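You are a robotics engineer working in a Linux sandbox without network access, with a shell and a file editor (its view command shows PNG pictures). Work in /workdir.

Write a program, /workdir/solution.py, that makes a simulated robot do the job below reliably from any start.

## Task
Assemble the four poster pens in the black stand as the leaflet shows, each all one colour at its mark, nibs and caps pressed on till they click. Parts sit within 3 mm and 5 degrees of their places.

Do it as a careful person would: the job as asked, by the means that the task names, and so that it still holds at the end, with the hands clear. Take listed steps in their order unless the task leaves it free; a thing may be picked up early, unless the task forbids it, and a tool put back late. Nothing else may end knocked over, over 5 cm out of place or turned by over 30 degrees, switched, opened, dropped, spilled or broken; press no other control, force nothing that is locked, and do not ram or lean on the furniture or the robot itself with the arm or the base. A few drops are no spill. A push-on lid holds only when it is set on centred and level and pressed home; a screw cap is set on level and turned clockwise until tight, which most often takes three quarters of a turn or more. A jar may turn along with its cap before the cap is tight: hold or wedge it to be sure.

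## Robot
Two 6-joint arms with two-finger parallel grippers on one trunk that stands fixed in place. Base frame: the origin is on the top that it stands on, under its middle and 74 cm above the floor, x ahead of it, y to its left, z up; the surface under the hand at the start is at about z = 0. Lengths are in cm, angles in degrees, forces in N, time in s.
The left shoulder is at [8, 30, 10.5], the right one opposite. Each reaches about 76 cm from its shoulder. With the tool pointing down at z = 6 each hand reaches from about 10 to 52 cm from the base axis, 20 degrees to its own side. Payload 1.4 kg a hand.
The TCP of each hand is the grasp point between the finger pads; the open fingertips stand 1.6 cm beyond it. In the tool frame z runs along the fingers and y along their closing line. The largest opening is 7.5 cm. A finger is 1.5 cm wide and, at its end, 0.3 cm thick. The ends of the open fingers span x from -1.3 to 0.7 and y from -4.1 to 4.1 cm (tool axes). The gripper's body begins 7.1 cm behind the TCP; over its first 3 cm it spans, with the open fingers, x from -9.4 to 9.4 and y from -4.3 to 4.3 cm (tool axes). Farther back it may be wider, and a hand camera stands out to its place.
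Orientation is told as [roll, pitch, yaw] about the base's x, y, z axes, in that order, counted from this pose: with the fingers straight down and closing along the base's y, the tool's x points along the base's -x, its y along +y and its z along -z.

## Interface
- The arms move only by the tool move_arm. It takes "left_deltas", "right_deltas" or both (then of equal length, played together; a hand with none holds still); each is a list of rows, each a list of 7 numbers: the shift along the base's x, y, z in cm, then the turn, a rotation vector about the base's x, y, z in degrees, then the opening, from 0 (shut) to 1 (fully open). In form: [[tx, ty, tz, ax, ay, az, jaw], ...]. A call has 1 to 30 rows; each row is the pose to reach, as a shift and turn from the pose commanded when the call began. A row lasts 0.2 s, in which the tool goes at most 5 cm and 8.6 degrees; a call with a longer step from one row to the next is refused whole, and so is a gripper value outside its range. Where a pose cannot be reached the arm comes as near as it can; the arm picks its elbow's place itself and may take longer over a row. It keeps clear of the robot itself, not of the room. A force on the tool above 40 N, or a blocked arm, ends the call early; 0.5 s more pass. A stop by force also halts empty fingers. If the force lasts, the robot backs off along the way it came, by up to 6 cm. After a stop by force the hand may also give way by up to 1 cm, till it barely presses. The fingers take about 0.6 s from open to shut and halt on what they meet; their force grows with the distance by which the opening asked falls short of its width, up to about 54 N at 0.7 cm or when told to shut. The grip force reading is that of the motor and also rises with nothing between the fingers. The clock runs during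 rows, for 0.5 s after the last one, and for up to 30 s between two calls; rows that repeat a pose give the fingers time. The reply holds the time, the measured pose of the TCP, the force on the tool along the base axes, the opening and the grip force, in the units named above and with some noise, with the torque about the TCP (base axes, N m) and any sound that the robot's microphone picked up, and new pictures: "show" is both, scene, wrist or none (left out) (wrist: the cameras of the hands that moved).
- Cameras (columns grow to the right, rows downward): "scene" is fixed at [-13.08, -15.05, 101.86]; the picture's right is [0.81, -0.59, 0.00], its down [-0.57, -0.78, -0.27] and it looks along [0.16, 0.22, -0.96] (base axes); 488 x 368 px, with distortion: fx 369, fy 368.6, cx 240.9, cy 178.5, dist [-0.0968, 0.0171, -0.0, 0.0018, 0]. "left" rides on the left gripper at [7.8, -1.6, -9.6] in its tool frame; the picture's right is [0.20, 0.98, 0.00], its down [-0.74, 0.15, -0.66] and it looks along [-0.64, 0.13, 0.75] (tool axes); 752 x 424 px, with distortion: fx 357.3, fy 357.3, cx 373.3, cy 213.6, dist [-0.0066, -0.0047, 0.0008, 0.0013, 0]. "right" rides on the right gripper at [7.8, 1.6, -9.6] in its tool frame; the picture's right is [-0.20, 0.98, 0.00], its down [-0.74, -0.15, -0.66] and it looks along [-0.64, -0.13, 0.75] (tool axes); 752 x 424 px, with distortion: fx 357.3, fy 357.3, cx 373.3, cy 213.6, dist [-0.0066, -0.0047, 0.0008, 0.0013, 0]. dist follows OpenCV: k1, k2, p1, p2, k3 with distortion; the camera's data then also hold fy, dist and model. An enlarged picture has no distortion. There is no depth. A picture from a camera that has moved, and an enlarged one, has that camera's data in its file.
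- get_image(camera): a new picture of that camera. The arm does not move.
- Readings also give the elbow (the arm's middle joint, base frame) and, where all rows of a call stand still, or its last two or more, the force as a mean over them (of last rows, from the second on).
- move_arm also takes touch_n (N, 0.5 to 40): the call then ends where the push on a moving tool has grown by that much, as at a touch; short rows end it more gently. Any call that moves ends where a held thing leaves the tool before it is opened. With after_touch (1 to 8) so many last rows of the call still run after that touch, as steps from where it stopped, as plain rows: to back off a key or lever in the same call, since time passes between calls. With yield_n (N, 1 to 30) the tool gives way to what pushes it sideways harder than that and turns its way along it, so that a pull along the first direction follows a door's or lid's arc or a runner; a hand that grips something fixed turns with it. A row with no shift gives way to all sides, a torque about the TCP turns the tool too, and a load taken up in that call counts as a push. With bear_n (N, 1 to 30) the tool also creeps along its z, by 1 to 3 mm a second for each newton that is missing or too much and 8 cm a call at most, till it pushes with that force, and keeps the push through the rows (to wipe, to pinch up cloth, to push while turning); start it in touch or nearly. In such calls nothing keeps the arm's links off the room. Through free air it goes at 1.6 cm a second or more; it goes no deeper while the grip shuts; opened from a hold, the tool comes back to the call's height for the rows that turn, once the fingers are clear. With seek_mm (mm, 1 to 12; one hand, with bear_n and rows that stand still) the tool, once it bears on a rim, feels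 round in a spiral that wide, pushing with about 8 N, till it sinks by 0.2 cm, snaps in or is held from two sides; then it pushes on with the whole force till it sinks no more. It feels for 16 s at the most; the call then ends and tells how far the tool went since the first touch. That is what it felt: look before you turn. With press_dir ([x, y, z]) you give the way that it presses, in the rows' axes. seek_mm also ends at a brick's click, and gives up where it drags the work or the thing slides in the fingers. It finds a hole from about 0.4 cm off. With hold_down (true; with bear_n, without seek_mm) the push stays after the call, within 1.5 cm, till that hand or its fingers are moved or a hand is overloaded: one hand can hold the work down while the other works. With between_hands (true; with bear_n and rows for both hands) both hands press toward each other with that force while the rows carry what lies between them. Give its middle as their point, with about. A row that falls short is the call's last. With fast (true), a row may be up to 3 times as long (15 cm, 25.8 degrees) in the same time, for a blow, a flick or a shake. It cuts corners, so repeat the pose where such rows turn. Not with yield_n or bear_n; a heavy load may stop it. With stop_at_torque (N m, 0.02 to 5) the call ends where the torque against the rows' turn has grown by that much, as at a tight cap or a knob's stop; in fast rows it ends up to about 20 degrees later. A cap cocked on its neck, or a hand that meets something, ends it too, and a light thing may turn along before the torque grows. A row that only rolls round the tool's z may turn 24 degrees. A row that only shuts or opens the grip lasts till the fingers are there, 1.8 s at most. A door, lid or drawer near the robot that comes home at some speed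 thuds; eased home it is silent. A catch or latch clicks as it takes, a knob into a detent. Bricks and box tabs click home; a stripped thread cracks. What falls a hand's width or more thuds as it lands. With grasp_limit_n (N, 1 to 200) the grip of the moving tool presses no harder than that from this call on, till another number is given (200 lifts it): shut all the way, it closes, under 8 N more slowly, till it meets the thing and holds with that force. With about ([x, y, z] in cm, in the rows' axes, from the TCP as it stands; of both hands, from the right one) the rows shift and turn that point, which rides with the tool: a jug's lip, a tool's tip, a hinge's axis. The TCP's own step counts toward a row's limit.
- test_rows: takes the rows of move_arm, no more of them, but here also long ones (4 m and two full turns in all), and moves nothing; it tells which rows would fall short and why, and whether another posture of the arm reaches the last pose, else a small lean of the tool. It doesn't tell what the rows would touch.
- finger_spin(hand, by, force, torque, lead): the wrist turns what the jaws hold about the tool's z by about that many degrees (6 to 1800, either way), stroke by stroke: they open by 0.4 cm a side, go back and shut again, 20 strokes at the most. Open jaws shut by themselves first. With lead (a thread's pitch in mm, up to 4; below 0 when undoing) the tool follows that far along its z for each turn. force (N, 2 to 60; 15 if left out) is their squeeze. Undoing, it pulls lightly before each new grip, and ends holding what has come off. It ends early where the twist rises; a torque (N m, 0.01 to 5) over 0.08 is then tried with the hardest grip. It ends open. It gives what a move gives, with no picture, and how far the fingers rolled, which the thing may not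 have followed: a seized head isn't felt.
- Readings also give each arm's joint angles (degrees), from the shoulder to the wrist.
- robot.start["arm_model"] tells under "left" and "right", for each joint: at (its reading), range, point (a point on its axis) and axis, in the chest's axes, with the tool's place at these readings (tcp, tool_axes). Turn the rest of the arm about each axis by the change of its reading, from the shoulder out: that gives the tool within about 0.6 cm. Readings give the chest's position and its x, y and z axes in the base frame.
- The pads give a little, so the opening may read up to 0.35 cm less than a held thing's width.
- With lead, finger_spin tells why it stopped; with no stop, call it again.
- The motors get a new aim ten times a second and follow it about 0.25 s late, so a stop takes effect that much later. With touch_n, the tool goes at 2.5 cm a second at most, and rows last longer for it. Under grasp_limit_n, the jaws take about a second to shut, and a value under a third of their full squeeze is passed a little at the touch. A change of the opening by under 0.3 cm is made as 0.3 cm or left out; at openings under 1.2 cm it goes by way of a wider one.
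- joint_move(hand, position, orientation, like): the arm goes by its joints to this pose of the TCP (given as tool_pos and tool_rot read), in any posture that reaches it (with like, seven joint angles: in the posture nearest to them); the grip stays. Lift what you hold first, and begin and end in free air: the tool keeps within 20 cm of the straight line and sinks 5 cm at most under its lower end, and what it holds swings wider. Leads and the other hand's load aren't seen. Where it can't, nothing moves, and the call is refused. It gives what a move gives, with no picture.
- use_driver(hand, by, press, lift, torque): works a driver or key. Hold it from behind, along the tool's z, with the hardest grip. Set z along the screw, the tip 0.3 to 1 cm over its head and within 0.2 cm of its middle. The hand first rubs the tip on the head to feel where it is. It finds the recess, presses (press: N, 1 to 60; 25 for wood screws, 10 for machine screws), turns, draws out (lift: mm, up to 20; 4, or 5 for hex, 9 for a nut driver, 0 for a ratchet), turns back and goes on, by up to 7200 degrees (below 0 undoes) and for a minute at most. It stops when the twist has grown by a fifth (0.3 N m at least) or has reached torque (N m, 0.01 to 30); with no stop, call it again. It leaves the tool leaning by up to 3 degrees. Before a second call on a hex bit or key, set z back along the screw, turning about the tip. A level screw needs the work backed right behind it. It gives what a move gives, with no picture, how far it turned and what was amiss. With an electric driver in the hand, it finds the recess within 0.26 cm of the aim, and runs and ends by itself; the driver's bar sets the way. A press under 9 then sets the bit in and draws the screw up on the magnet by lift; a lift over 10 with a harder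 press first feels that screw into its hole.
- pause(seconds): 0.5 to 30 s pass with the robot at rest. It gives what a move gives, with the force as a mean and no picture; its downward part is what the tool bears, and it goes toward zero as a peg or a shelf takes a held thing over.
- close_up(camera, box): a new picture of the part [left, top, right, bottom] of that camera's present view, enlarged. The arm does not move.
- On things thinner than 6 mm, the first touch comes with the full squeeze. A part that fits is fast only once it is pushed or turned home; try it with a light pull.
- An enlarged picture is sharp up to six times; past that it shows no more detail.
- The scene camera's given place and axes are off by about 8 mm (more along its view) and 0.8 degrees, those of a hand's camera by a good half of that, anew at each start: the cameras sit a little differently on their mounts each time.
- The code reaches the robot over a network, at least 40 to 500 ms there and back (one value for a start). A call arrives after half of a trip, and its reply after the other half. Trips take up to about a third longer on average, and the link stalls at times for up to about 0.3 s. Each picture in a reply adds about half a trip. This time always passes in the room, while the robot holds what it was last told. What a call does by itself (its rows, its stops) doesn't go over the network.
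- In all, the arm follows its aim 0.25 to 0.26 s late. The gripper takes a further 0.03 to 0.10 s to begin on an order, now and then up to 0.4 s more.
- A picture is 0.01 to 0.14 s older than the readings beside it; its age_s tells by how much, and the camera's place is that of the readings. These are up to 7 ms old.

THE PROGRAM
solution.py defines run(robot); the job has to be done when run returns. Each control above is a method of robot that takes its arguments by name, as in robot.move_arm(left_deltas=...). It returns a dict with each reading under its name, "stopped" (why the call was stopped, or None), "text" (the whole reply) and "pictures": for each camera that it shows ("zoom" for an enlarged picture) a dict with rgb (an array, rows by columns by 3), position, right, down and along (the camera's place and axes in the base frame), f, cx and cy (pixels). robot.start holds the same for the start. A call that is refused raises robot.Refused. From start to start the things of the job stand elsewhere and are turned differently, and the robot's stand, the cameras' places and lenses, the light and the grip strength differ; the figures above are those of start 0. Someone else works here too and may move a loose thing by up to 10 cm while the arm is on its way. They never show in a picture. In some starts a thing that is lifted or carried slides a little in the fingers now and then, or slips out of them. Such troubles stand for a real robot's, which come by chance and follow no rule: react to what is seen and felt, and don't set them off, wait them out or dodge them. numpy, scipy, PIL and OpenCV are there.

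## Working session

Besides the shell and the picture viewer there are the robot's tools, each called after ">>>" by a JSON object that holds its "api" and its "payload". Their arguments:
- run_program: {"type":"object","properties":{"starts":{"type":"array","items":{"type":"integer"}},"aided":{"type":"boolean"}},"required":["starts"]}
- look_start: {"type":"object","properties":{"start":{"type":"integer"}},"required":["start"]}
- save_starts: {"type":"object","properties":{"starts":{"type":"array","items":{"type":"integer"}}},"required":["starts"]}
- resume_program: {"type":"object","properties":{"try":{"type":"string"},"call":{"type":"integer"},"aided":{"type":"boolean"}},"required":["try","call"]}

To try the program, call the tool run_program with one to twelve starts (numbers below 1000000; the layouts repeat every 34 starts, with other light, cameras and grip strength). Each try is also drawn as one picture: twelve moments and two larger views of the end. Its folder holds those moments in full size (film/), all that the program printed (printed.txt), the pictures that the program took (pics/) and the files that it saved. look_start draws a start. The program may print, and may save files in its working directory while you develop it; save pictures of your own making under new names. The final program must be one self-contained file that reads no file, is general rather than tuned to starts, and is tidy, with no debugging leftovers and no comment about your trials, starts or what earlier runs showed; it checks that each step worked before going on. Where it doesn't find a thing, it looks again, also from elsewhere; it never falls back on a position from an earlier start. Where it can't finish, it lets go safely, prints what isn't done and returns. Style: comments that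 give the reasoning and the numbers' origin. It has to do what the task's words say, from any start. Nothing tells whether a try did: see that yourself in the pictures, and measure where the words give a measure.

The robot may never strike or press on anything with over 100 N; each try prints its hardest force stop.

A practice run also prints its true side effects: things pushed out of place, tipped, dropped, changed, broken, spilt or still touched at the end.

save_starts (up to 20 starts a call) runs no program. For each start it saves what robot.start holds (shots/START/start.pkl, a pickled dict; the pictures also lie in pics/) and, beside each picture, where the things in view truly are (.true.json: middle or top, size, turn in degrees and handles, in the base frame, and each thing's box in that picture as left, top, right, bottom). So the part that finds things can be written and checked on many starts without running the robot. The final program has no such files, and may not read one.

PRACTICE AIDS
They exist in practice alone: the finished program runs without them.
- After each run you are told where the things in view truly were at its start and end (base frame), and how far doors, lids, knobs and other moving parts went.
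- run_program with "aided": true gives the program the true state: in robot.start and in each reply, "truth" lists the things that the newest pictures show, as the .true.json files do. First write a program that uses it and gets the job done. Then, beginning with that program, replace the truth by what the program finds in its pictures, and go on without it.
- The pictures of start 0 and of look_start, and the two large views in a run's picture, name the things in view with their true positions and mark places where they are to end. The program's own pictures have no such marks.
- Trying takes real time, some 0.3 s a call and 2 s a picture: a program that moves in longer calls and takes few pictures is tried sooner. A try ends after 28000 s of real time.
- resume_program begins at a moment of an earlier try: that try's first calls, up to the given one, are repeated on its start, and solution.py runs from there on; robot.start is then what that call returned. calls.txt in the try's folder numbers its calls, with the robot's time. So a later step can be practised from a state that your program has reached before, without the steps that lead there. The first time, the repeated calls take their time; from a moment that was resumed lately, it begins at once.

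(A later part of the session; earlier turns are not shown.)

```bash
cd /workdir && cat src/80_job.py
```

```text
# ------------------------------------------------------------------------------------------------
# The assembly
# ------------------------------------------------------------------------------------------------

# For each shape: what it goes into or onto, the height of its foot over that one's foot when it is
# home, and how far above that the two first meet. The barrel's height counts from the table.
SEATS = {BARREL: (None, HOLE_FLOOR, STAND_SIZE[2] - HOLE_FLOOR), CORE: (BARREL, 0.35, 8.85),
         NIB: (BARREL, 8.4, 0.8), CAP: (NIB, 1.08, 3.0)}
HOVER = 1.8  # above the meeting place: more than the arm sags, plus the calibration's error
CORE_DEPTH = 5.0  # the fingers cannot follow the core into the barrel; from there it slides home
CARRY_FORCE = 30
PATIENCE = 5  # tries for each part


def between_pads(held):
    """The nearest pose (tool frame) that flat pads allow: the axis in their middle plane."""
    return shift(held[:3, 3] * [1, 0, 1]) @ turn(1, np.degrees(np.arctan2(held[0, 2], held[2, 2])))


def upright_at(tool, held, place):
    """The tool pose nearest to this one in which the held part stands upright at place."""
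    now = tool @ held
    axis = np.cross(now[:3, 2], Z)
    straight = twist(np.r_[0, 0, 0, unit(axis) * angle_between(now[:3, 2], Z)]) @ now
    return pose(straight[:3, :3], place) @ inverse(held)


def correct(views, move):
    """Moves the arm of these pictures within the model of the room."""
    views[0].arm.local = move @ views[0].arm.local
    for view in views:
        view.place()


class Job(Cell):
    stand_in_doubt = False

    def base_of(self, part):
        return self.parts.get((SEATS[part.shape][0], part.colour))

    def seat(self, part):
        """Where the part's foot is to end. A pen may lean a little, so its top is what counts."""
        _, height, entry = SEATS[part.shape]
        if part.shape is BARREL:
            return carry(self.stand, [[SLOT_X[part.colour], HOLE_Y, height]])[0]
        return carry(self.base_of(part).pose, [(height + entry) * Z])[0] - entry * Z

    def way_in(self, part):
        """The part's pose where the fingers let go, and how far above that it hovers."""
        entry = SEATS[part.shape][2]
        depth = 2.5 if part.shape is CORE else entry
        return shift(self.seat(part) + (entry - depth) * Z), depth + HOVER

    def anchor(self, views, mark, hiding=(), spread=1.0):
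        """Corrects the arm's calibration where it is now, by the stand or a rack in its pictures."""
        solids = self.solids([mark]) + list(hiding)
        known, outline = (self.stand, stand_outline(solids)) if mark is STAND else (mark.top, mark.outline(solids))
        fit = fit_outline(views, outline, known, spread * np.array([0.5, 0.5, 0.4, 0.8, 0.8, 1]), 0.7 * spread)
        note("anchor", "stand" if mark is STAND else "rack", "f%.2f n%d" % (fit.found, fit.count), untwist(inverse(known) @ fit.pose))
        if fit.found < 0.6 or fit.count < 15:
            return False
        correct(views, known @ inverse(fit.pose))
        return True

    def inspect(self, arm, part):
        """Measures a resting part, and its near neighbours, from the waiting hand."""
        marks = sorted([STAND] + self.racks,
                       key=lambda mark: length((self.stand if mark is STAND else mark.top)[:2, 3] - part.pose[:2, 3]))
        wide = arm.look()
        anchored = any(self.anchor([wide], mark) for mark in marks[:2])
        hull = part.shape.hull(part.pose)
        near = [other for other in self.parts.values() if other is not part and not other.fitted
                and any(solid.distance(hull).min() < 2 for solid in other.solids())]
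        view = arm.frame(np.vstack([other.shape.hull(other.pose) for other in [part] + near]), 1.0)
        solids = self.solids([part])
        fit = fit_part([view], part, part.pose, solids, reach=0.6)
        if fit.merit < SURE[part.shape]:
            note_fit("doubt", view, part, fit)
            known = [other for other in self.parts.values() if other is not part]
            found = find_part(view, part, unexplained(view, self.screens(), known), solids, self.support)
            fit = found if found and found.merit > fit.merit else fit
        fit = right_way_round(view, part, fit, solids)
        note_fit("inspect", view, part, fit)
        if fit.merit < SURE[part.shape] - 0.15:
            part.lose(part.pose)
            raise Trouble("the %s is not where it was" % part.name)
        # So near, the part's size tells its distance as well as an anchor does, and better than the calibration.
        part.pose = rested(view, part.shape, fit.pose, self.support)
        correct([view], shift((0.5 if anchored else 1) * (part.pose - fit.pose)[:3, 3]))
        note("   rested", (part.pose - fit.pose)[:3, 3])
        for other in near:
            fit = fit_part([view], other, other.pose, self.solids([other]), reach=0.6)
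            note_fit("near", view, other, fit)
            if fit.merit > SURE[other.shape]:
                other.pose = rested(view, other.shape, fit.pose, self.support)

    def grasp(self, part, pick, force):
        """Shuts the fingers on a part; gives the pick as it was finally made."""
        arm = pick.arm
        part.tried.append(pick.tool)
        self.go(arm, arm.joints_for(raised(pick.tool, pick.rise)))
        arm.set_jaw(pick.opening)
        self.inspect(arm, part)
        pick = next(picks(self, arm, part, pick), None)
        if pick is None:
            raise Trouble("the %s needs another grip" % part.name)
        note("pick open %.2f cost %.2f" % (pick.opening, pick.cost))
        arm.set_jaw(pick.opening)
        for height in np.linspace(pick.rise - 1.1, 0, int(pick.rise))[:-1]:
            arm.settle(raised(pick.tool, height), (0.25, 0.4), 4)
        arm.settle(pick.tool, (0.18, 0.12), 5)
        arm.set_jaw(0, grasp_limit_n=force)
        note("grip", arm.opening, arm.reply[arm.side + "_gripper_force"], arm.miss(pick.tool))
        # The pads give by up to 0.35 cm.
        if not -0.38 < arm.opening - 2 * HOLDS[part.shape][0] < 0.15:
            arm.set_jaw(pick.opening)
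            raise Trouble("the fingers missed the %s" % part.name)
        arm.part, arm.held = part, between_pads(inverse(arm.tool) @ part.pose)
        return pick

    def fetch(self, part):
        pick = plan(self, part, *self.way_in(part))
        if pick is None:
            raise Trouble("there is no grip for the %s" % part.name)
        pick = self.grasp(part, pick, CARRY_FORCE)
        part.pose, start = None, pick.arm.tool
        for height in np.linspace(0, pick.rise, 4)[1:]:
            pick.arm.slide(raised(start, height))
        return pick.arm

    def aim(self, arm, first):
        """Measures the held part and its place in one picture."""
        part, base = arm.part, self.base_of(arm.part)
        mouth = self.seat(part) + SEATS[part.shape][2] * Z
        views = [arm.look()] if first else []
        anchored = first and self.anchor(views, STAND, part.solids(arm.tool @ arm.held))
        shown = [part.shape.hull(arm.tool @ arm.held), circle(mouth, 1, 8)[0]] + [mouth - 3.5 * Z] * bool(base)
        views.append(arm.frame(np.vstack(shown), 0.9))
        view, hiding = views[-1], part.solids(arm.tool @ arm.held)
        if base:
            spread = [0.15, 0.15, 0.05, 1, 1] if anchored else [0.4, 0.4, 0.15, 1, 1] if first else [0.1, 0.1, 0.03, 0.3, 0.3]
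            fit = fit_part(views, base, base.pose, self.solids([base]) + hiding, spread, 0.5 if first else 0.25)
            note_fit("target", view, base, fit)
            note("   moved", untwist(inverse(base.pose) @ fit.pose))
            seen = fit.found > 0.55 and fit.count > 20
            base.pose = fit.pose if seen else base.pose
        else:
            seen = self.anchor(views, STAND, hiding, 0.3)
        if first and not seen:
            self.stand_in_doubt = True
            raise Trouble("the place for the %s is not where it was" % part.name)
        guess, solids = view.tool @ arm.held, self.solids()
        fit = fit_part([view], part, guess, solids, [0.3, 0.2, 0.3, 2, 3] if first else [0.15, 0.1, 0.1, 0.7, 1], 0.5 if first else 0.25)
        if fit.found < 0.7:  # it may have slid or swung between the pads
            note_fit("doubt", view, part, fit)
            grip = shift(carry(inverse(arm.held), [FINGERTIP / 2])[0] * Z)
            fits = [fit_part([view], part, guess @ grip @ shift([x, 0, z]) @ turn(1, swing) @ inverse(grip), solids, [0.4, 0.2, 0.4, 2, 5], 0.5)
                    for x, z, swing in grid([0], [-1.4, -0.7, 0, 0.7], [-20, -10, 0, 10, 20])]
            best = max(fits, key=lambda fit: fit.found * min(fit.count, 60))
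            fit = best if best.found > fit.found + 0.1 else fit
        note_fit("held", view, part, fit)
        note("   moved in hand", untwist(inverse(guess) @ fit.pose), "off", fit.pose[:3, 3] - self.seat(part))
        if fit.found > 0.5:
            arm.held = inverse(view.tool) @ fit.pose

    def over_seat(self, arm, height):
        """The tool's pose in which the held part is this high above where it first meets its place."""
        return upright_at(arm.tool, arm.held, self.seat(arm.part) + (SEATS[arm.part.shape][2] + height) * Z)

    def lower(self, arm, heights, aside=0):
        """Takes the held part down through these heights; False where something is in its way."""
        return all(arm.settle(shift(aside * np.ones(3)) @ self.over_seat(arm, height), (np.inf, 0.24), 2) for height in heights)

    def insert(self, arm):
        part = arm.part
        goal, rise = self.way_in(part)
        tool, cost = placings(self, arm, part, arm.held, goal, rise)
        if cost == np.inf:
            raise Trouble("the hand has no room to put the %s in" % part.name)
        self.go(arm, arm.joints_for(raised(tool, rise)))
        self.aim(arm, True)
        arm.snapped = False
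        arm.settle(self.over_seat(arm, 0.9), (0.3, 0.3), 3)
        depth = SEATS[part.shape][2] - (0.1 if part.shape is BARREL else 0.25)
        if part.shape is CORE:
            depth = min(CORE_DEPTH, carry(inverse(arm.held), PAD_RIM)[:, 2].min() - 0.4)
        # The wrist is too soft to slide a part that has caught on the rim, so it lifts off and tries anew,
        # in a widening spiral. Going steadily down keeps the joints' friction on one side, and errors small.
        for attempt in range(9):
            above, aside = arm.command, carry(turn(2, 137 * attempt), [0.07 * np.sqrt(max(attempt - 1, 0)) * X])[0]
            for height in (0.6, 0.35):
                arm.slide(self.over_seat(arm, height))
            if attempt % 3 == 0:
                self.aim(arm, False)
            if self.lower(arm, np.linspace(0.1, -min(depth, 0.8), 4), aside):
                break
            note("blocked")
            arm.play(np.linspace(arm.command, above, 4)[1:])
            arm.slide(self.over_seat(arm, 1.0))
        else:
            raise Trouble("the %s does not go in" % part.name)
        part.fitted = True
        self.lower(arm, np.linspace(-0.8, -depth, int(depth / 0.7) + 1)[1:])
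        note("in", (arm.tool @ arm.held)[:3, 3] - self.seat(part), arm.reply[arm.side + "_ft_force"])

    def put_down(self, arm):
        """Sets the held part down on a free patch of the table, standing or lying as the grip allows."""
        part, shape = arm.part, arm.part.shape
        spots = grid(np.arange(10, 29, 2), np.arange(-34, max(40, *(rack.top[1, 3] for rack in self.racks)), 2), [1])
        room = np.min([solid.distance(spots) for solid in self.solids()], 0)
        worth = np.minimum(room, shape.length / 2 + 4) - [stretch(arm, shift(spot)) for spot in spots]
        options = []
        for _ in range(4):
            spot = spots[worth.argmax()]
            worth[length(spots - spot) < 6] = -99
            for tilt, heading in [(0, 0)] + [(shape.lying[0], heading) for heading in range(0, 360, 30)]:
                goal = shift(spot) @ turn(2, heading) @ turn(1, tilt) @ shift(-Z * shape.length / 2)
                goal = raised(goal, 0.3 - shape.hull(goal)[:, 2].min())
                options.append(placings(self, arm, part, arm.held, goal, 3))
        tool, cost = min(options, key=lambda option: option[1])
        if cost == np.inf:
            raise Trouble("there is no room to put the %s down" % part.name)
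        note("put down", part.name, (tool @ arm.held)[:3, 3], (tool @ arm.held)[:3, 2], cost)
        self.go(arm, arm.joints_for(raised(tool, 3)))
        for height in (2, 1.2, 0.6, 0.2, -0.1, -0.3):
            arm.slide(raised(tool, height))
        self.release(arm)
        part.tried = []

    def press(self, arm):
        """Pushes straight down on the held part, harder step by step, till it snaps."""
        part = arm.part
        arm.set_jaw(0, grasp_limit_n=200)
        rest = arm.command
        for force in range(6, 40, 3):
            if arm.snapped or abs(arm.reply[arm.side + "_ft_force"][2]) > 36:
                break
            # The joints are springs: these offsets make them push along the pen and not to the side.
            lead = torques(arm.true_links(arm.q), self.seat(part), -force * Z) / STIFFNESS
            if not arm.play(np.linspace(arm.command, rest + lead, 3)[1:]):
                break
            note("press", force, (arm.tool @ arm.held)[:3, 3] - self.seat(part), arm.reply[arm.side + "_ft_force"])
        arm.play(np.linspace(arm.command, rest, 5)[1:])
        part.clicked = arm.snapped

    def release(self, arm):
        """Opens the fingers and lifts them clear of the part."""
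        part, arm.part = arm.part, None
        part.pose = arm.tool @ arm.held
        arm.play([arm.q + 0.3 * (arm.command - arm.q)], jaw=2 * HOLDS[part.shape][0] + 1)
        tips = carry(arm.tool, [[-0.65, 0, 1.6], [FINGER_FRONT, 0, 1.6]])[:, 2].min()
        away = raised(arm.tool, part.shape.hull(part.pose)[:, 2].max() - tips + 1.2)
        arm.slide(stepped(arm.tool, step_between(arm.tool, away) / 3))
        arm.settle(away, (0.5, 0.5), 2)

    def check(self, arm, part):
        """Looks whether the part has gone home."""
        shown = self.base_of(part) if part.shape is CORE else part
        part.pose = shift(self.seat(part))
        views = [arm.look()]
        self.anchor(views, STAND)
        views.append(arm.frame(np.vstack([shown.shape.hull(shown.pose), part.pose[:3, 3] - Z]), 1.0))
        fit = fit_part(views, shown, shown.pose, self.solids([shown]), [0.2, 0.2, 0.5, 2, 2])
        note_fit("check", views[-1], shown, fit)
        note("   off", fit.pose[:3, 3] - self.seat(shown))
        if fit.found < 0.6 or length(fit.pose[:3, 3] - self.seat(shown)) > 0.8:
            if not part.clicked:
                part.lose(part.pose)
                raise Trouble("the %s is not in its place" % part.name)
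        else:
            shown.pose = fit.pose

    def holder(self, part):
        return next((arm for arm in self.arms if arm.part is part), None)

    def advance(self, part):
        """Takes a part from wherever it is to its place, and presses it home if it is one that snaps."""
        if self.stand_in_doubt:
            self.find_stand_again()
            self.stand_in_doubt = False
        if not part.fitted:
            if part.sought:
                self.search(part)
            arm = self.holder(part) or self.fetch(part)
            self.insert(arm)
            # Fingers that lie across the pen cannot press: the wrist would give way.
            if part.shape in (NIB, CAP) and (arm.snapped or angle_between(arm.tool[:3, 2], -Z) < 35):
                self.press(arm)
            self.release(arm)
            self.check(arm, part)
        if not self.done(part):
            pick = plan(self, part, None, 0)
            if pick is None:
                raise Trouble("there is no grip to press the %s with" % part.name)
            arm = pick.arm
            arm.snapped = False
            self.grasp(part, pick, 200)
            self.press(arm)
            self.release(arm)
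            self.check(arm, part)
        if not self.done(part):
            raise Trouble("the %s did not snap" % part.name)

    def done(self, part):
        return part.fitted and (part.clicked or part.shape in (BARREL, CORE))

    def recover(self):
        """After a trouble: notes what has slipped out, and lifts the hands off the work."""
        for arm in self.arms:
            if arm.part:
                arm.play([arm.command] * 4)  # empty fingers have shut by then
                if arm.part.fitted:
                    self.release(arm)
                elif arm.opening < HOLDS[arm.part.shape][0]:
                    note("lost", arm.part.name, arm.tool[:3, 3])
                    arm.part.lose(arm.tool)
                    arm.part = None
            for _ in range(4):
                up = raised(arm.tool, 1.2)
                if self.space(arm, arm.opening).clearance(arm.q)[0] > 1 or joint_room(arm.joints_for(up)) < 0:
                    break
                arm.slide(up)

    def attempt(self, step, *arguments):
        """Runs a step; after a trouble the hands are made safe, and False is given."""
        try:
            step(*arguments)
            return True
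        except Trouble as trouble:
            note("TROUBLE", trouble)
            with contextlib.suppress(Trouble):
                self.recover()
            return False

    def stage(self, shape):
        """One step of the leaflet, for all pens that have come this far."""
        before = SHAPES[:SHAPES.index(shape)]
        parts = [self.parts[shape, colour] for colour in range(4) if all(self.done(self.parts[s, colour]) for s in before)]
        while left := [part for part in parts if not self.done(part) and part.failures < PATIENCE]:
            # A part that gave trouble comes last: its neighbours may make room.
            part = min(left, key=lambda part: (part.failures, part.pose is None or part.pose[2, 2] < 0.9))
            # While it is in the hand it gets a second chance; after that, a new grip.
            if self.attempt(self.advance, part) or self.holder(part) and self.attempt(self.advance, part):
                continue
            part.failures += 1
            for _ in range(3):
                if self.holder(part):
                    self.attempt(self.put_down, self.holder(part))
            if self.holder(part):
                raise Trouble("the %s could not be put down" % part.name)
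```

```bash
cd /workdir && cat src/60_cell.py
```

```text
# ------------------------------------------------------------------------------------------------
# The work cell: what is known of the room, and how to get about in it and look at it
# ------------------------------------------------------------------------------------------------

# The hands keep to the near part of the table, which they can survey. What lies beyond counts as filled.
NEAR_AREA = grid(np.arange(10, 35, 4), np.arange(-30, 80, 4), [1])
BEYOND = [Box(shift([67, 0, 0]), (60, 260, 26)), Box(shift([76, 0, 20]), (50, 260, 80)),
          Box(shift([-27, 0, 0]), (40, 260, 40))]
# Until the survey is done: no part is taller than 11 cm, and a leaflet may lean back behind them.
UNSURVEYED = [Box(shift([40, 0, 0]), (64, 260, 22)), Box(shift([31.5, 40, 0]) @ turn(1, 27) @ shift([6, 0, 16]), (12, 124, 32))]


# The merit above which a fit is taken for the part; false fits seldom pass 0.4.
SURE = {BARREL: 0.62, CORE: 0.7, NIB: 0.52, CAP: 0.7}
STAND = "stand"


def parked(side):
    """Folded up high and turned outward, clear of the other arm's way."""
    return np.array([92 * SIDES[side], -22, 85, 72, 0, 0], float)


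class Cell:
    def __init__(self, robot):
        self.random = np.random.default_rng(0)
        self.arms = [Arm(robot, side) for side in SIDES]
        self.views, self.stand, self.leaflet, self.racks = [], None, None, []
        self.parts = {(shape, colour): Part(shape, colour) for shape in SHAPES for colour in range(4)}
        self.surveyed, self.sightings = False, []

    def other(self, arm):
        return self.arms[arm is self.arms[0]]

    def solids(self, without=()):
        """All that stands on the table, but for the given parts and racks (or STAND)."""
        solids = robot_body() + ([self.leaflet] if self.leaflet else [])
        solids += [rack.solid for rack in self.racks if rack not in without] + self.pegs()
        if self.stand is not None and STAND not in without:
            solids.append(Box(self.stand @ shift(Z * STAND_SIZE[2] / 2), STAND_SIZE))
        return solids + [solid for part in self.parts.values() if part not in without for solid in part.solids()]

    def pegs(self):
        """The bare pegs: in the row where caps stand, across from the nibs."""
        pegs = []
        for rack in self.racks:
            feet = [(part.shape, carry(inverse(rack.top), part.pose[None, :3, 3])[0]) for part in self.parts.values()
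                    if part.pose is not None and part.pose[2, 2] > 0.99 and rack.under(part.pose[None, :3, 3])[0]]
            rack.peg_side = np.sign(sum(foot[1] * ((shape is CAP) - (shape is NIB)) for shape, foot in feet)) or rack.peg_side
            rows = [ROW_Y * rack.peg_side] if rack.peg_side else [-ROW_Y, ROW_Y]
            pegs += [Rod(*carry(rack.top, [place, place + PEG_HEIGHT * Z]), PEG_RADIUS) for place in grid(SLOT_X, rows, [0])
                     if rack.height == RACK_HEIGHTS[0] and all(length((foot - place)[:2]) > 1 for _, foot in feet)]
        return pegs

    def screens(self):
        """What hides the table, or shows the pens' colours without being a part."""
        marks = [Box(self.stand @ shift([0, MARK_Y, MARK_TOP]), (18, 2, 0.1))]
        return robot_body() + marks + ([self.leaflet] if self.leaflet else [])

    def support(self, points):
        """The height of the surface under these points."""
        on_stand = (abs(carry(inverse(self.stand), points)[..., :2]) < STAND_SIZE[:2] / 2).all(-1)
        return np.max([on_stand * STAND_SIZE[2]] + [rack.under(points) * rack.height for rack in self.racks], 0)

    def seats(self, part):
        """The poses in which the part would stand in a rack or in the stand."""
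        feet = [foot for rack in self.racks for foot in rack.seats(part.shape)]
        feet += list(carry(self.stand, grid(SLOT_X, [HOLE_Y], [HOLE_FLOOR]))) * (part.shape is BARREL)
        return [shift(foot) for foot in feet]

    def rested(self, view, part, at):
        """The pose slid along the line of sight till the part rests, since its size tells its distance
        less well; None if nothing is there to rest on."""
        shape, middle, lowest = part.shape, part.shape.middle(at), part.shape.hull(at)[:, 2].min()
        holes = [seat[2, 3] for seat in self.seats(part) if at[2, 2] > 0.98 and length(seat[:2, 3] - at[:2, 3]) < 3.5]
        sight, furniture = middle - view.camera[:3, 3], self.solids(self.parts.values())
        levels = {0, *(holes or self.support(shape.hull(at)))}
        for level in sorted((level for level in levels if abs(lowest - level) < 1.2), key=lambda level: abs(lowest - level)):
            rest = shift(-sight * (lowest - level) / min(sight[2], -0.4 * length(sight))) @ at
            axis = carry(rest, np.linspace(0.5, shape.length - 0.5, 8)[:, None] * Z)
            if level in holes or min(solid.distance(axis).min() for solid in furniture if solid.span > 3) > -0.2:
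                return rest
        return None

    def arm_solids(self, arm, q):
        """An arm as rods, for the other one to keep off."""
        frames = arm.true_links(q)
        joints = [frames[k][:3, 3] for k in (1, 2, 3)] + [carry(frames[5], [[0, 0, 3]])[0], frames[6][:3, 3]]
        hand = Box(frames[6] @ shift([0.5, 0, -6]), (21, 9, 15))
        return [Rod(a - 3 * unit(b - a), b + 3 * unit(b - a), 6) for a, b in zip(joints, joints[1:4])] + [hand]

    def space(self, arm, opening, without=(), other_at=None):
        other = self.other(arm)
        solids = self.solids(without) + BEYOND + ([] if self.surveyed else UNSURVEYED)
        solids += self.arm_solids(other, other.q if other_at is None else other_at)
        return Space(arm, opening, solids, arm.part is not None and arm.part not in without)

    def go(self, arm, goal):
        """Takes an arm to these joint angles; the other one is parked first."""
        other = self.other(arm)
        if abs(other.q - parked(other.side)).max() > 8:
            self.travel(other, parked(other.side))
        self.travel(arm, goal)

    def travel(self, arm, goal):
        way = self.space(arm, arm.opening).path(arm.q, goal, self.random)
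        arm.local = np.eye(4)
        if way is None or not arm.follow(way):
            raise Trouble("the %s arm found no free way" % arm.side)

    def viewpoints(self, arm, targets, distances, elevations, count):
        """Free postures in which the camera has one of the targets above or beside the fingertips."""
        tries, draw = 60 * count, self.random.uniform
        aims = targets[self.random.integers(len(targets), size=tries)]
        cameras = (shift(aims) @ turn(2, draw(-180, 180, tries)) @ turn(1, 90 + draw(*elevations, tries))
                   @ turn(2, draw(0, 180, tries)) @ shift(-Z * draw(*distances, (tries, 1)))
                   @ turn(1, draw(-30, 30, tries)) @ turn(0, draw(-22, 5, tries)))
        q = arm.joints_for(cameras @ inverse(arm.mount))
        q = q[(joint_room(q) > 4) & (self.surveyed | (arm.true_tool(q)[:, 2, 3] > 15))][:4 * count]
        space = self.space(arm, FULL_OPENING, other_at=parked(self.other(arm).side))
        return q[space.clearance(q) > (2 if self.surveyed else 2.9)][:count]

    def sight_lines(self, arm, q, points):
        """From the points to the camera in each posture; and which of them the picture would show."""
        tools = arm.true_tool(q)
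        cameras = tools @ arm.mount
        shown = arm.lens.inside(arm.lens.pixels(carry(inverse(cameras), points)), 12)
        in_hand = carry(inverse(tools), points)
        shown[shown] = ~behind_hand(in_hand[shown], arm.mount[:3, 3], arm.opening, 0.3)
        return cameras[:, None, :3, 3] - points, shown

    def look_over(self, points, earlier, distances=(22, 40)):
        """Takes the picture that adds most to the earlier views of these points."""
        seen = [(view.camera[:3, 3] - points, view.sees(points, self.solids())) for view in earlier]
        best = (0, None, None)
        for arm in self.arms:
            q = self.viewpoints(arm, points, distances, (45, 90), 120)
            if not len(q):
                continue
            lines, shown = self.sight_lines(arm, q, points)
            gain = shown * ramp(length(lines), 60, 24) * ramp(unit(lines)[..., 2], 0.4, 0.75)
            for line, was_seen in seen:  # a view from nearly the same side adds little
                again = 0.35 + 0.6 * ramp(angle_between(lines, line), 35, 10)
                gain = gain * (1 - again * was_seen * ramp(length(line), 55, 28))
            for k in np.argsort(-gain.sum(1))[:12]:
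                score = gain[k] @ ~in_shadow(points, points[0] + lines[k, 0], self.solids(), 0.1)
                score *= 1 if abs(arm.q - parked(arm.side)).max() > 8 else 0.8  # changing arms takes time
                best = max(best, (score, arm, q[k]), key=lambda option: option[0])
        if best[1] is None:
            raise Trouble("no place to look from")
        self.go(best[1], best[2])
        self.views.append(best[1].look())
        return self.views[-1]

    def measure_mounts(self):
        for arm in self.arms:
            views = [arm.look()]
            for opening in (4.5, 1.5):
                arm.play([arm.command] * 4, jaw=opening)
                views.append(arm.look())
            views.append(arm.zoom(views[-1].project(arm.tool[:3, 3]), 2.5))
            arm.mount = arm.finger_mount = find_mount(views)[0]
            # Folding up before turning keeps the hand above all that has not been seen yet.
            arm.follow([arm.q, np.r_[arm.q[0], parked(arm.side)[1:]], parked(arm.side)])

    def sight_stand(self, view):
        """A sighting of the stand from where the arm is, or None; from afar the picture is enlarged."""
        fit = find_stand(view)
        middle = self.stand if fit is None else fit.pose
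        views = [view]
        if middle is not None and length(middle[:3, 3] - view.camera[:3, 3]) > 28:
            views.append(view.arm.zoom(view.project(middle[:3, 3] + 3 * Z), length(middle[:3, 3] - view.camera[:3, 3]) / 19))
            fit = find_stand(views[1]) or fit
        if fit is None:
            return None
        fit = fit_outline(views, stand_outline(), fit.pose, [2] * 3 + [6] * 3, 0.15)
        # The leaflet shows stands too, but none of them level and on the table.
        if fit.found < 0.7 or abs(fit.pose[2, 3]) > 4 or angle_between(fit.pose[:3, 2], Z) > 12:
            return None
        return 0, view, inverse(view.camera) @ fit.pose, fit.covariance

    def recalibrate(self):
        marks, misfits = calibrate(self.arms, [self.stand] + [rack.top for rack in self.racks], self.sightings)
        self.stand, self.racks = marks[0], [Rack(top) for top in marks[1:]]
        for view in self.views:
            view.place()
        return misfits

    def calibrate_on_stand(self):
        for _ in range(14):
            sighting = self.sight_stand(self.look_over(NEAR_AREA, self.views, (30, 45)))
            if sighting:
                self.stand, self.sightings = levelled(sighting[1].camera @ sighting[2]), [sighting]
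                self.recalibrate()
                break
        else:
            raise Trouble("the stand is nowhere to be seen")
        for arm in (sighting[1].arm, self.other(sighting[1].arm)):
            tried = [view.q for _, view, _, _ in self.sightings if view.arm is arm]
            blocking = robot_body() + self.arm_solids(self.other(arm), parked(self.other(arm).side))
            for _ in range(12):
                if sum(view.arm is arm for _, view, _, _ in self.sightings) >= 5:
                    break
                # Postures as unlike each other as can be tell the most about the joints.
                marks = carry(self.stand, grid(SLOT_X, [MARK_Y, HOLE_Y], [MARK_TOP]))
                far = max(36, length(self.stand[:2, 3] - [6, 30 * SIDES[arm.side]]) - 15)
                q = self.viewpoints(arm, marks[2:6], (19, far), (30, 90), 200)
                if not len(q):
                    continue
                lines, shown = self.sight_lines(arm, q, marks)
                novelty = np.min([length(q - old) for old in tried], 0) if tried else 200 - length(q - arm.q)
                order = np.argsort(-novelty * shown.mean(1) ** 3)[:40]
                tried.append(q[min(order, key=lambda k: in_shadow(marks, marks[0] + lines[k, 0], blocking, 0.5).sum() // 2)])
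                self.go(arm, tried[-1])
                self.views.append(arm.look())
                sighting = self.sight_stand(self.views[-1])
                if sighting:
                    self.sightings.append(sighting)
                    self.recalibrate()

    def find_furniture(self):
        """The leaflet and the racks; the racks then extend the calibration to where the parts are."""
        area = NEAR_AREA[abs(NEAR_AREA[:, 1] - self.stand[1, 3]) < 40]
        for count in (4, 3, 3, 3):
            for _ in range(count):
                self.look_over(area, self.views)
            self.leaflet = find_leaflet(self.views, self.random)
            self.racks = find_racks(self.views, self.screens())
            if self.leaflet and len(self.racks) == 2:
                break
        for number, rack in enumerate(self.racks, 1):
            corners = carry(rack.top, grid([-9, 0, 9], [-4.5, 4.5], [0]))
            for arm in self.arms:
                for view in best_views([view for view in self.views if view.arm is arm], corners, self.screens(), 4):
                    fit = sight_rack(view, rack)
                    if fit:
                        self.sightings.append((number, view, inverse(view.camera) @ fit.pose, 2 * fit.covariance))
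        self.recalibrate()
        self.leaflet = find_leaflet(self.views, self.random)

    def suspects(self, view, wanted):
        """Pixels and places of the patches in the wanted parts' colours that nothing known explains."""
        unknown = unexplained(view, self.screens(), self.parts.values())
        spots = np.array([px for colour in {part.colour for part in wanted if part.sought}
                          for px, _ in patches(view, colour, unknown)]).reshape(-1, 2)
        places = on_plane(view, spots, 2)
        near = abs(places[:, 0] - 21) < 23
        return spots[near], places[near]

    def scan(self, wanted, area, count, witnesses=()):
        """Looks for the wanted parts from up to count places, enlarging every patch that may be one.

        witnesses are earlier pictures that still hold."""
        earlier = []
        while len(earlier) < count and any(part.sought for part in wanted):
            hints = [self.suspects(view, wanted)[1] for view in earlier]
            view = self.look_over(np.vstack([area] + 4 * hints), earlier, (20, 32))
            earlier.append(view)
            done = []
            for _ in range(5):
                spots, places = self.suspects(view, wanted)
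                far = length(places - view.camera[:3, 3])
                new = (far < 45) & ~np.any([(abs(spots - middle) < reach).all(1) for middle, reach in done], 0)
                if not new.any():
                    break
                # A window of about 23 x 13 cm round the patch that has most others near it.
                spots, times = spots[new], np.clip(far[new].mean() / 11, 1.6, 4)
                reach = view.size / 2 / times - 3 * view.f[0] / far[new].mean()
                near = (abs(spots - spots[:, None]) < 1.3 * reach).all(-1)
                group = spots[near[near.sum(1).argmax()]]
                done.append(((group.min(0) + group.max(0)) / 2, 1.01 * np.maximum(reach, 0)))
                self.identify(view.arm.zoom(done[-1][0], times), wanted, [*witnesses, *earlier])
        for part in wanted:
            part.sought &= part.pose is None

    def survey(self):
        self.measure_mounts()
        self.calibrate_on_stand()
        self.find_furniture()
        self.scan(list(self.parts.values()), NEAR_AREA[abs(NEAR_AREA[:, 1] - self.stand[1, 3]) < 40], 12, self.views[:])
        self.surveyed = True

    def search(self, part):
        """Looks for a part round where it was last, then everywhere."""
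        if part.last_place is not None:
            self.find_rack_again(part)
            area = grid(np.arange(-10, 11, 2.5), np.arange(-10, 11, 2.5), [1]) + part.last_place * [1, 1, 0]
            self.scan([part], area[area[:, 0] > 5], 4)
        self.scan([part], grid(np.arange(2, 40, 4), np.arange(-40, 84, 4), [1]), 12)
        if part.pose is None:
            raise Trouble("the %s is nowhere to be seen" % part.name)

    def find_rack_again(self, part):
        """A part that is not in its place may have gone with its rack; then so have the others."""
        for rack in [rack for rack in self.racks if rack.under(part.last_place[None])[0]]:
            area, views = grid(np.arange(-15, 16, 3), np.arange(-15, 16, 3), [0]) + rack.top[:3, 3], []
            while len(views) < 4 and not any(sight_rack(view, rack) for view in views):
                views.append(self.look_over(area, views, (26, 38)))
            for found in find_racks(views, self.screens()) if len(views) == 4 else ():
                if found.height == rack.height:
                    top = min(found.top, found.top @ turn(2, 180), key=lambda top: angle_between(top[:3, 0], rack.top[:3, 0]))
                    move = top @ inverse(rack.top)
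                    note("rack moved", step_between(rack.top, top))
                    for other in self.parts.values():
                        if other.pose is not None and rack.under(other.pose[None, :3, 3])[0]:
                            other.pose = move @ other.pose
                    part.last_place = carry(move, [part.last_place])[0]
                    self.racks[self.racks.index(rack)] = Rack(top)

    def find_stand_again(self):
        """Finds the stand after it may have been moved; what is in it goes along."""
        area, earlier = grid(np.arange(-12, 13, 4), np.arange(-12, 13, 4), [4]) + self.stand[:3, 3], []
        for _ in range(6):
            earlier.append(self.look_over(area, earlier, (28, 40)))
            sighting = self.sight_stand(earlier[-1])
            if sighting:
                move = levelled(earlier[-1].camera @ sighting[2]) @ inverse(self.stand)
                note("stand moved", step_between(self.stand, move @ self.stand))
                self.stand = move @ self.stand
                for part in self.parts.values():
                    part.pose = move @ part.pose if part.fitted else part.pose
                return
        raise Trouble("the stand is nowhere to be seen")

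    def finds(self, view, part, unknown, solids):
        """The part's best fits anywhere in a picture, each with the pose in which it would rest."""
        starts = [at for at in self.seats(part) if likeness(view, part, at, solids) > 0.35]
        for px, area in patches(view, part.colour, unknown):
            if (area < 2.2) if part.shape is NIB else (area > 1.2):
                starts += guesses(view, part, px, unknown, self.support)
        fits = sorted((fit_part([view], part, at, solids) for at in starts), key=lambda fit: -fit.merit)
        rests = [(fit, self.rested(view, part, fit.pose)) for fit in fits if fit.merit > 0.3]
        return [(fit, at) for fit, at in rests if at is not None][:3]

    def identify(self, view, wanted, witnesses):
        for shape in (BARREL, CORE, CAP, NIB):  # the larger parts first, so that they explain their patches
            missing = [part for part in wanted if part.shape is shape and part.sought]
            unknown = unexplained(view, self.screens(), self.parts.values()) if missing else None
            for part in missing:
                solids = self.solids([other for other in self.parts.values() if other.sought])
                for fit, at in self.finds(view, part, unknown, solids):
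                    at = next((seat for seat in self.seats(part) if at[2, 2] > 0.98 and length(seat[:3, 3] - at[:3, 3]) < 1.2), at)
                    score = fit.merit + borne_out(witnesses, view, part, at, solids)
                    note_fit("seen", view, part, fit)
                    note("   score", score)
                    # For false finds the two merits add up to 1.1 at the most, for true ones mostly to over 1.4.
                    if score > max(part.score, 1.05):
                        part.score = score
                        part.move_to(at)
                if part.pose is not None:
                    part.pose = part.weigh(part.pose, way_round(view, part, part.pose, solids))
                    part.sought = part.score < 1.35 or part.certainty < 1
```

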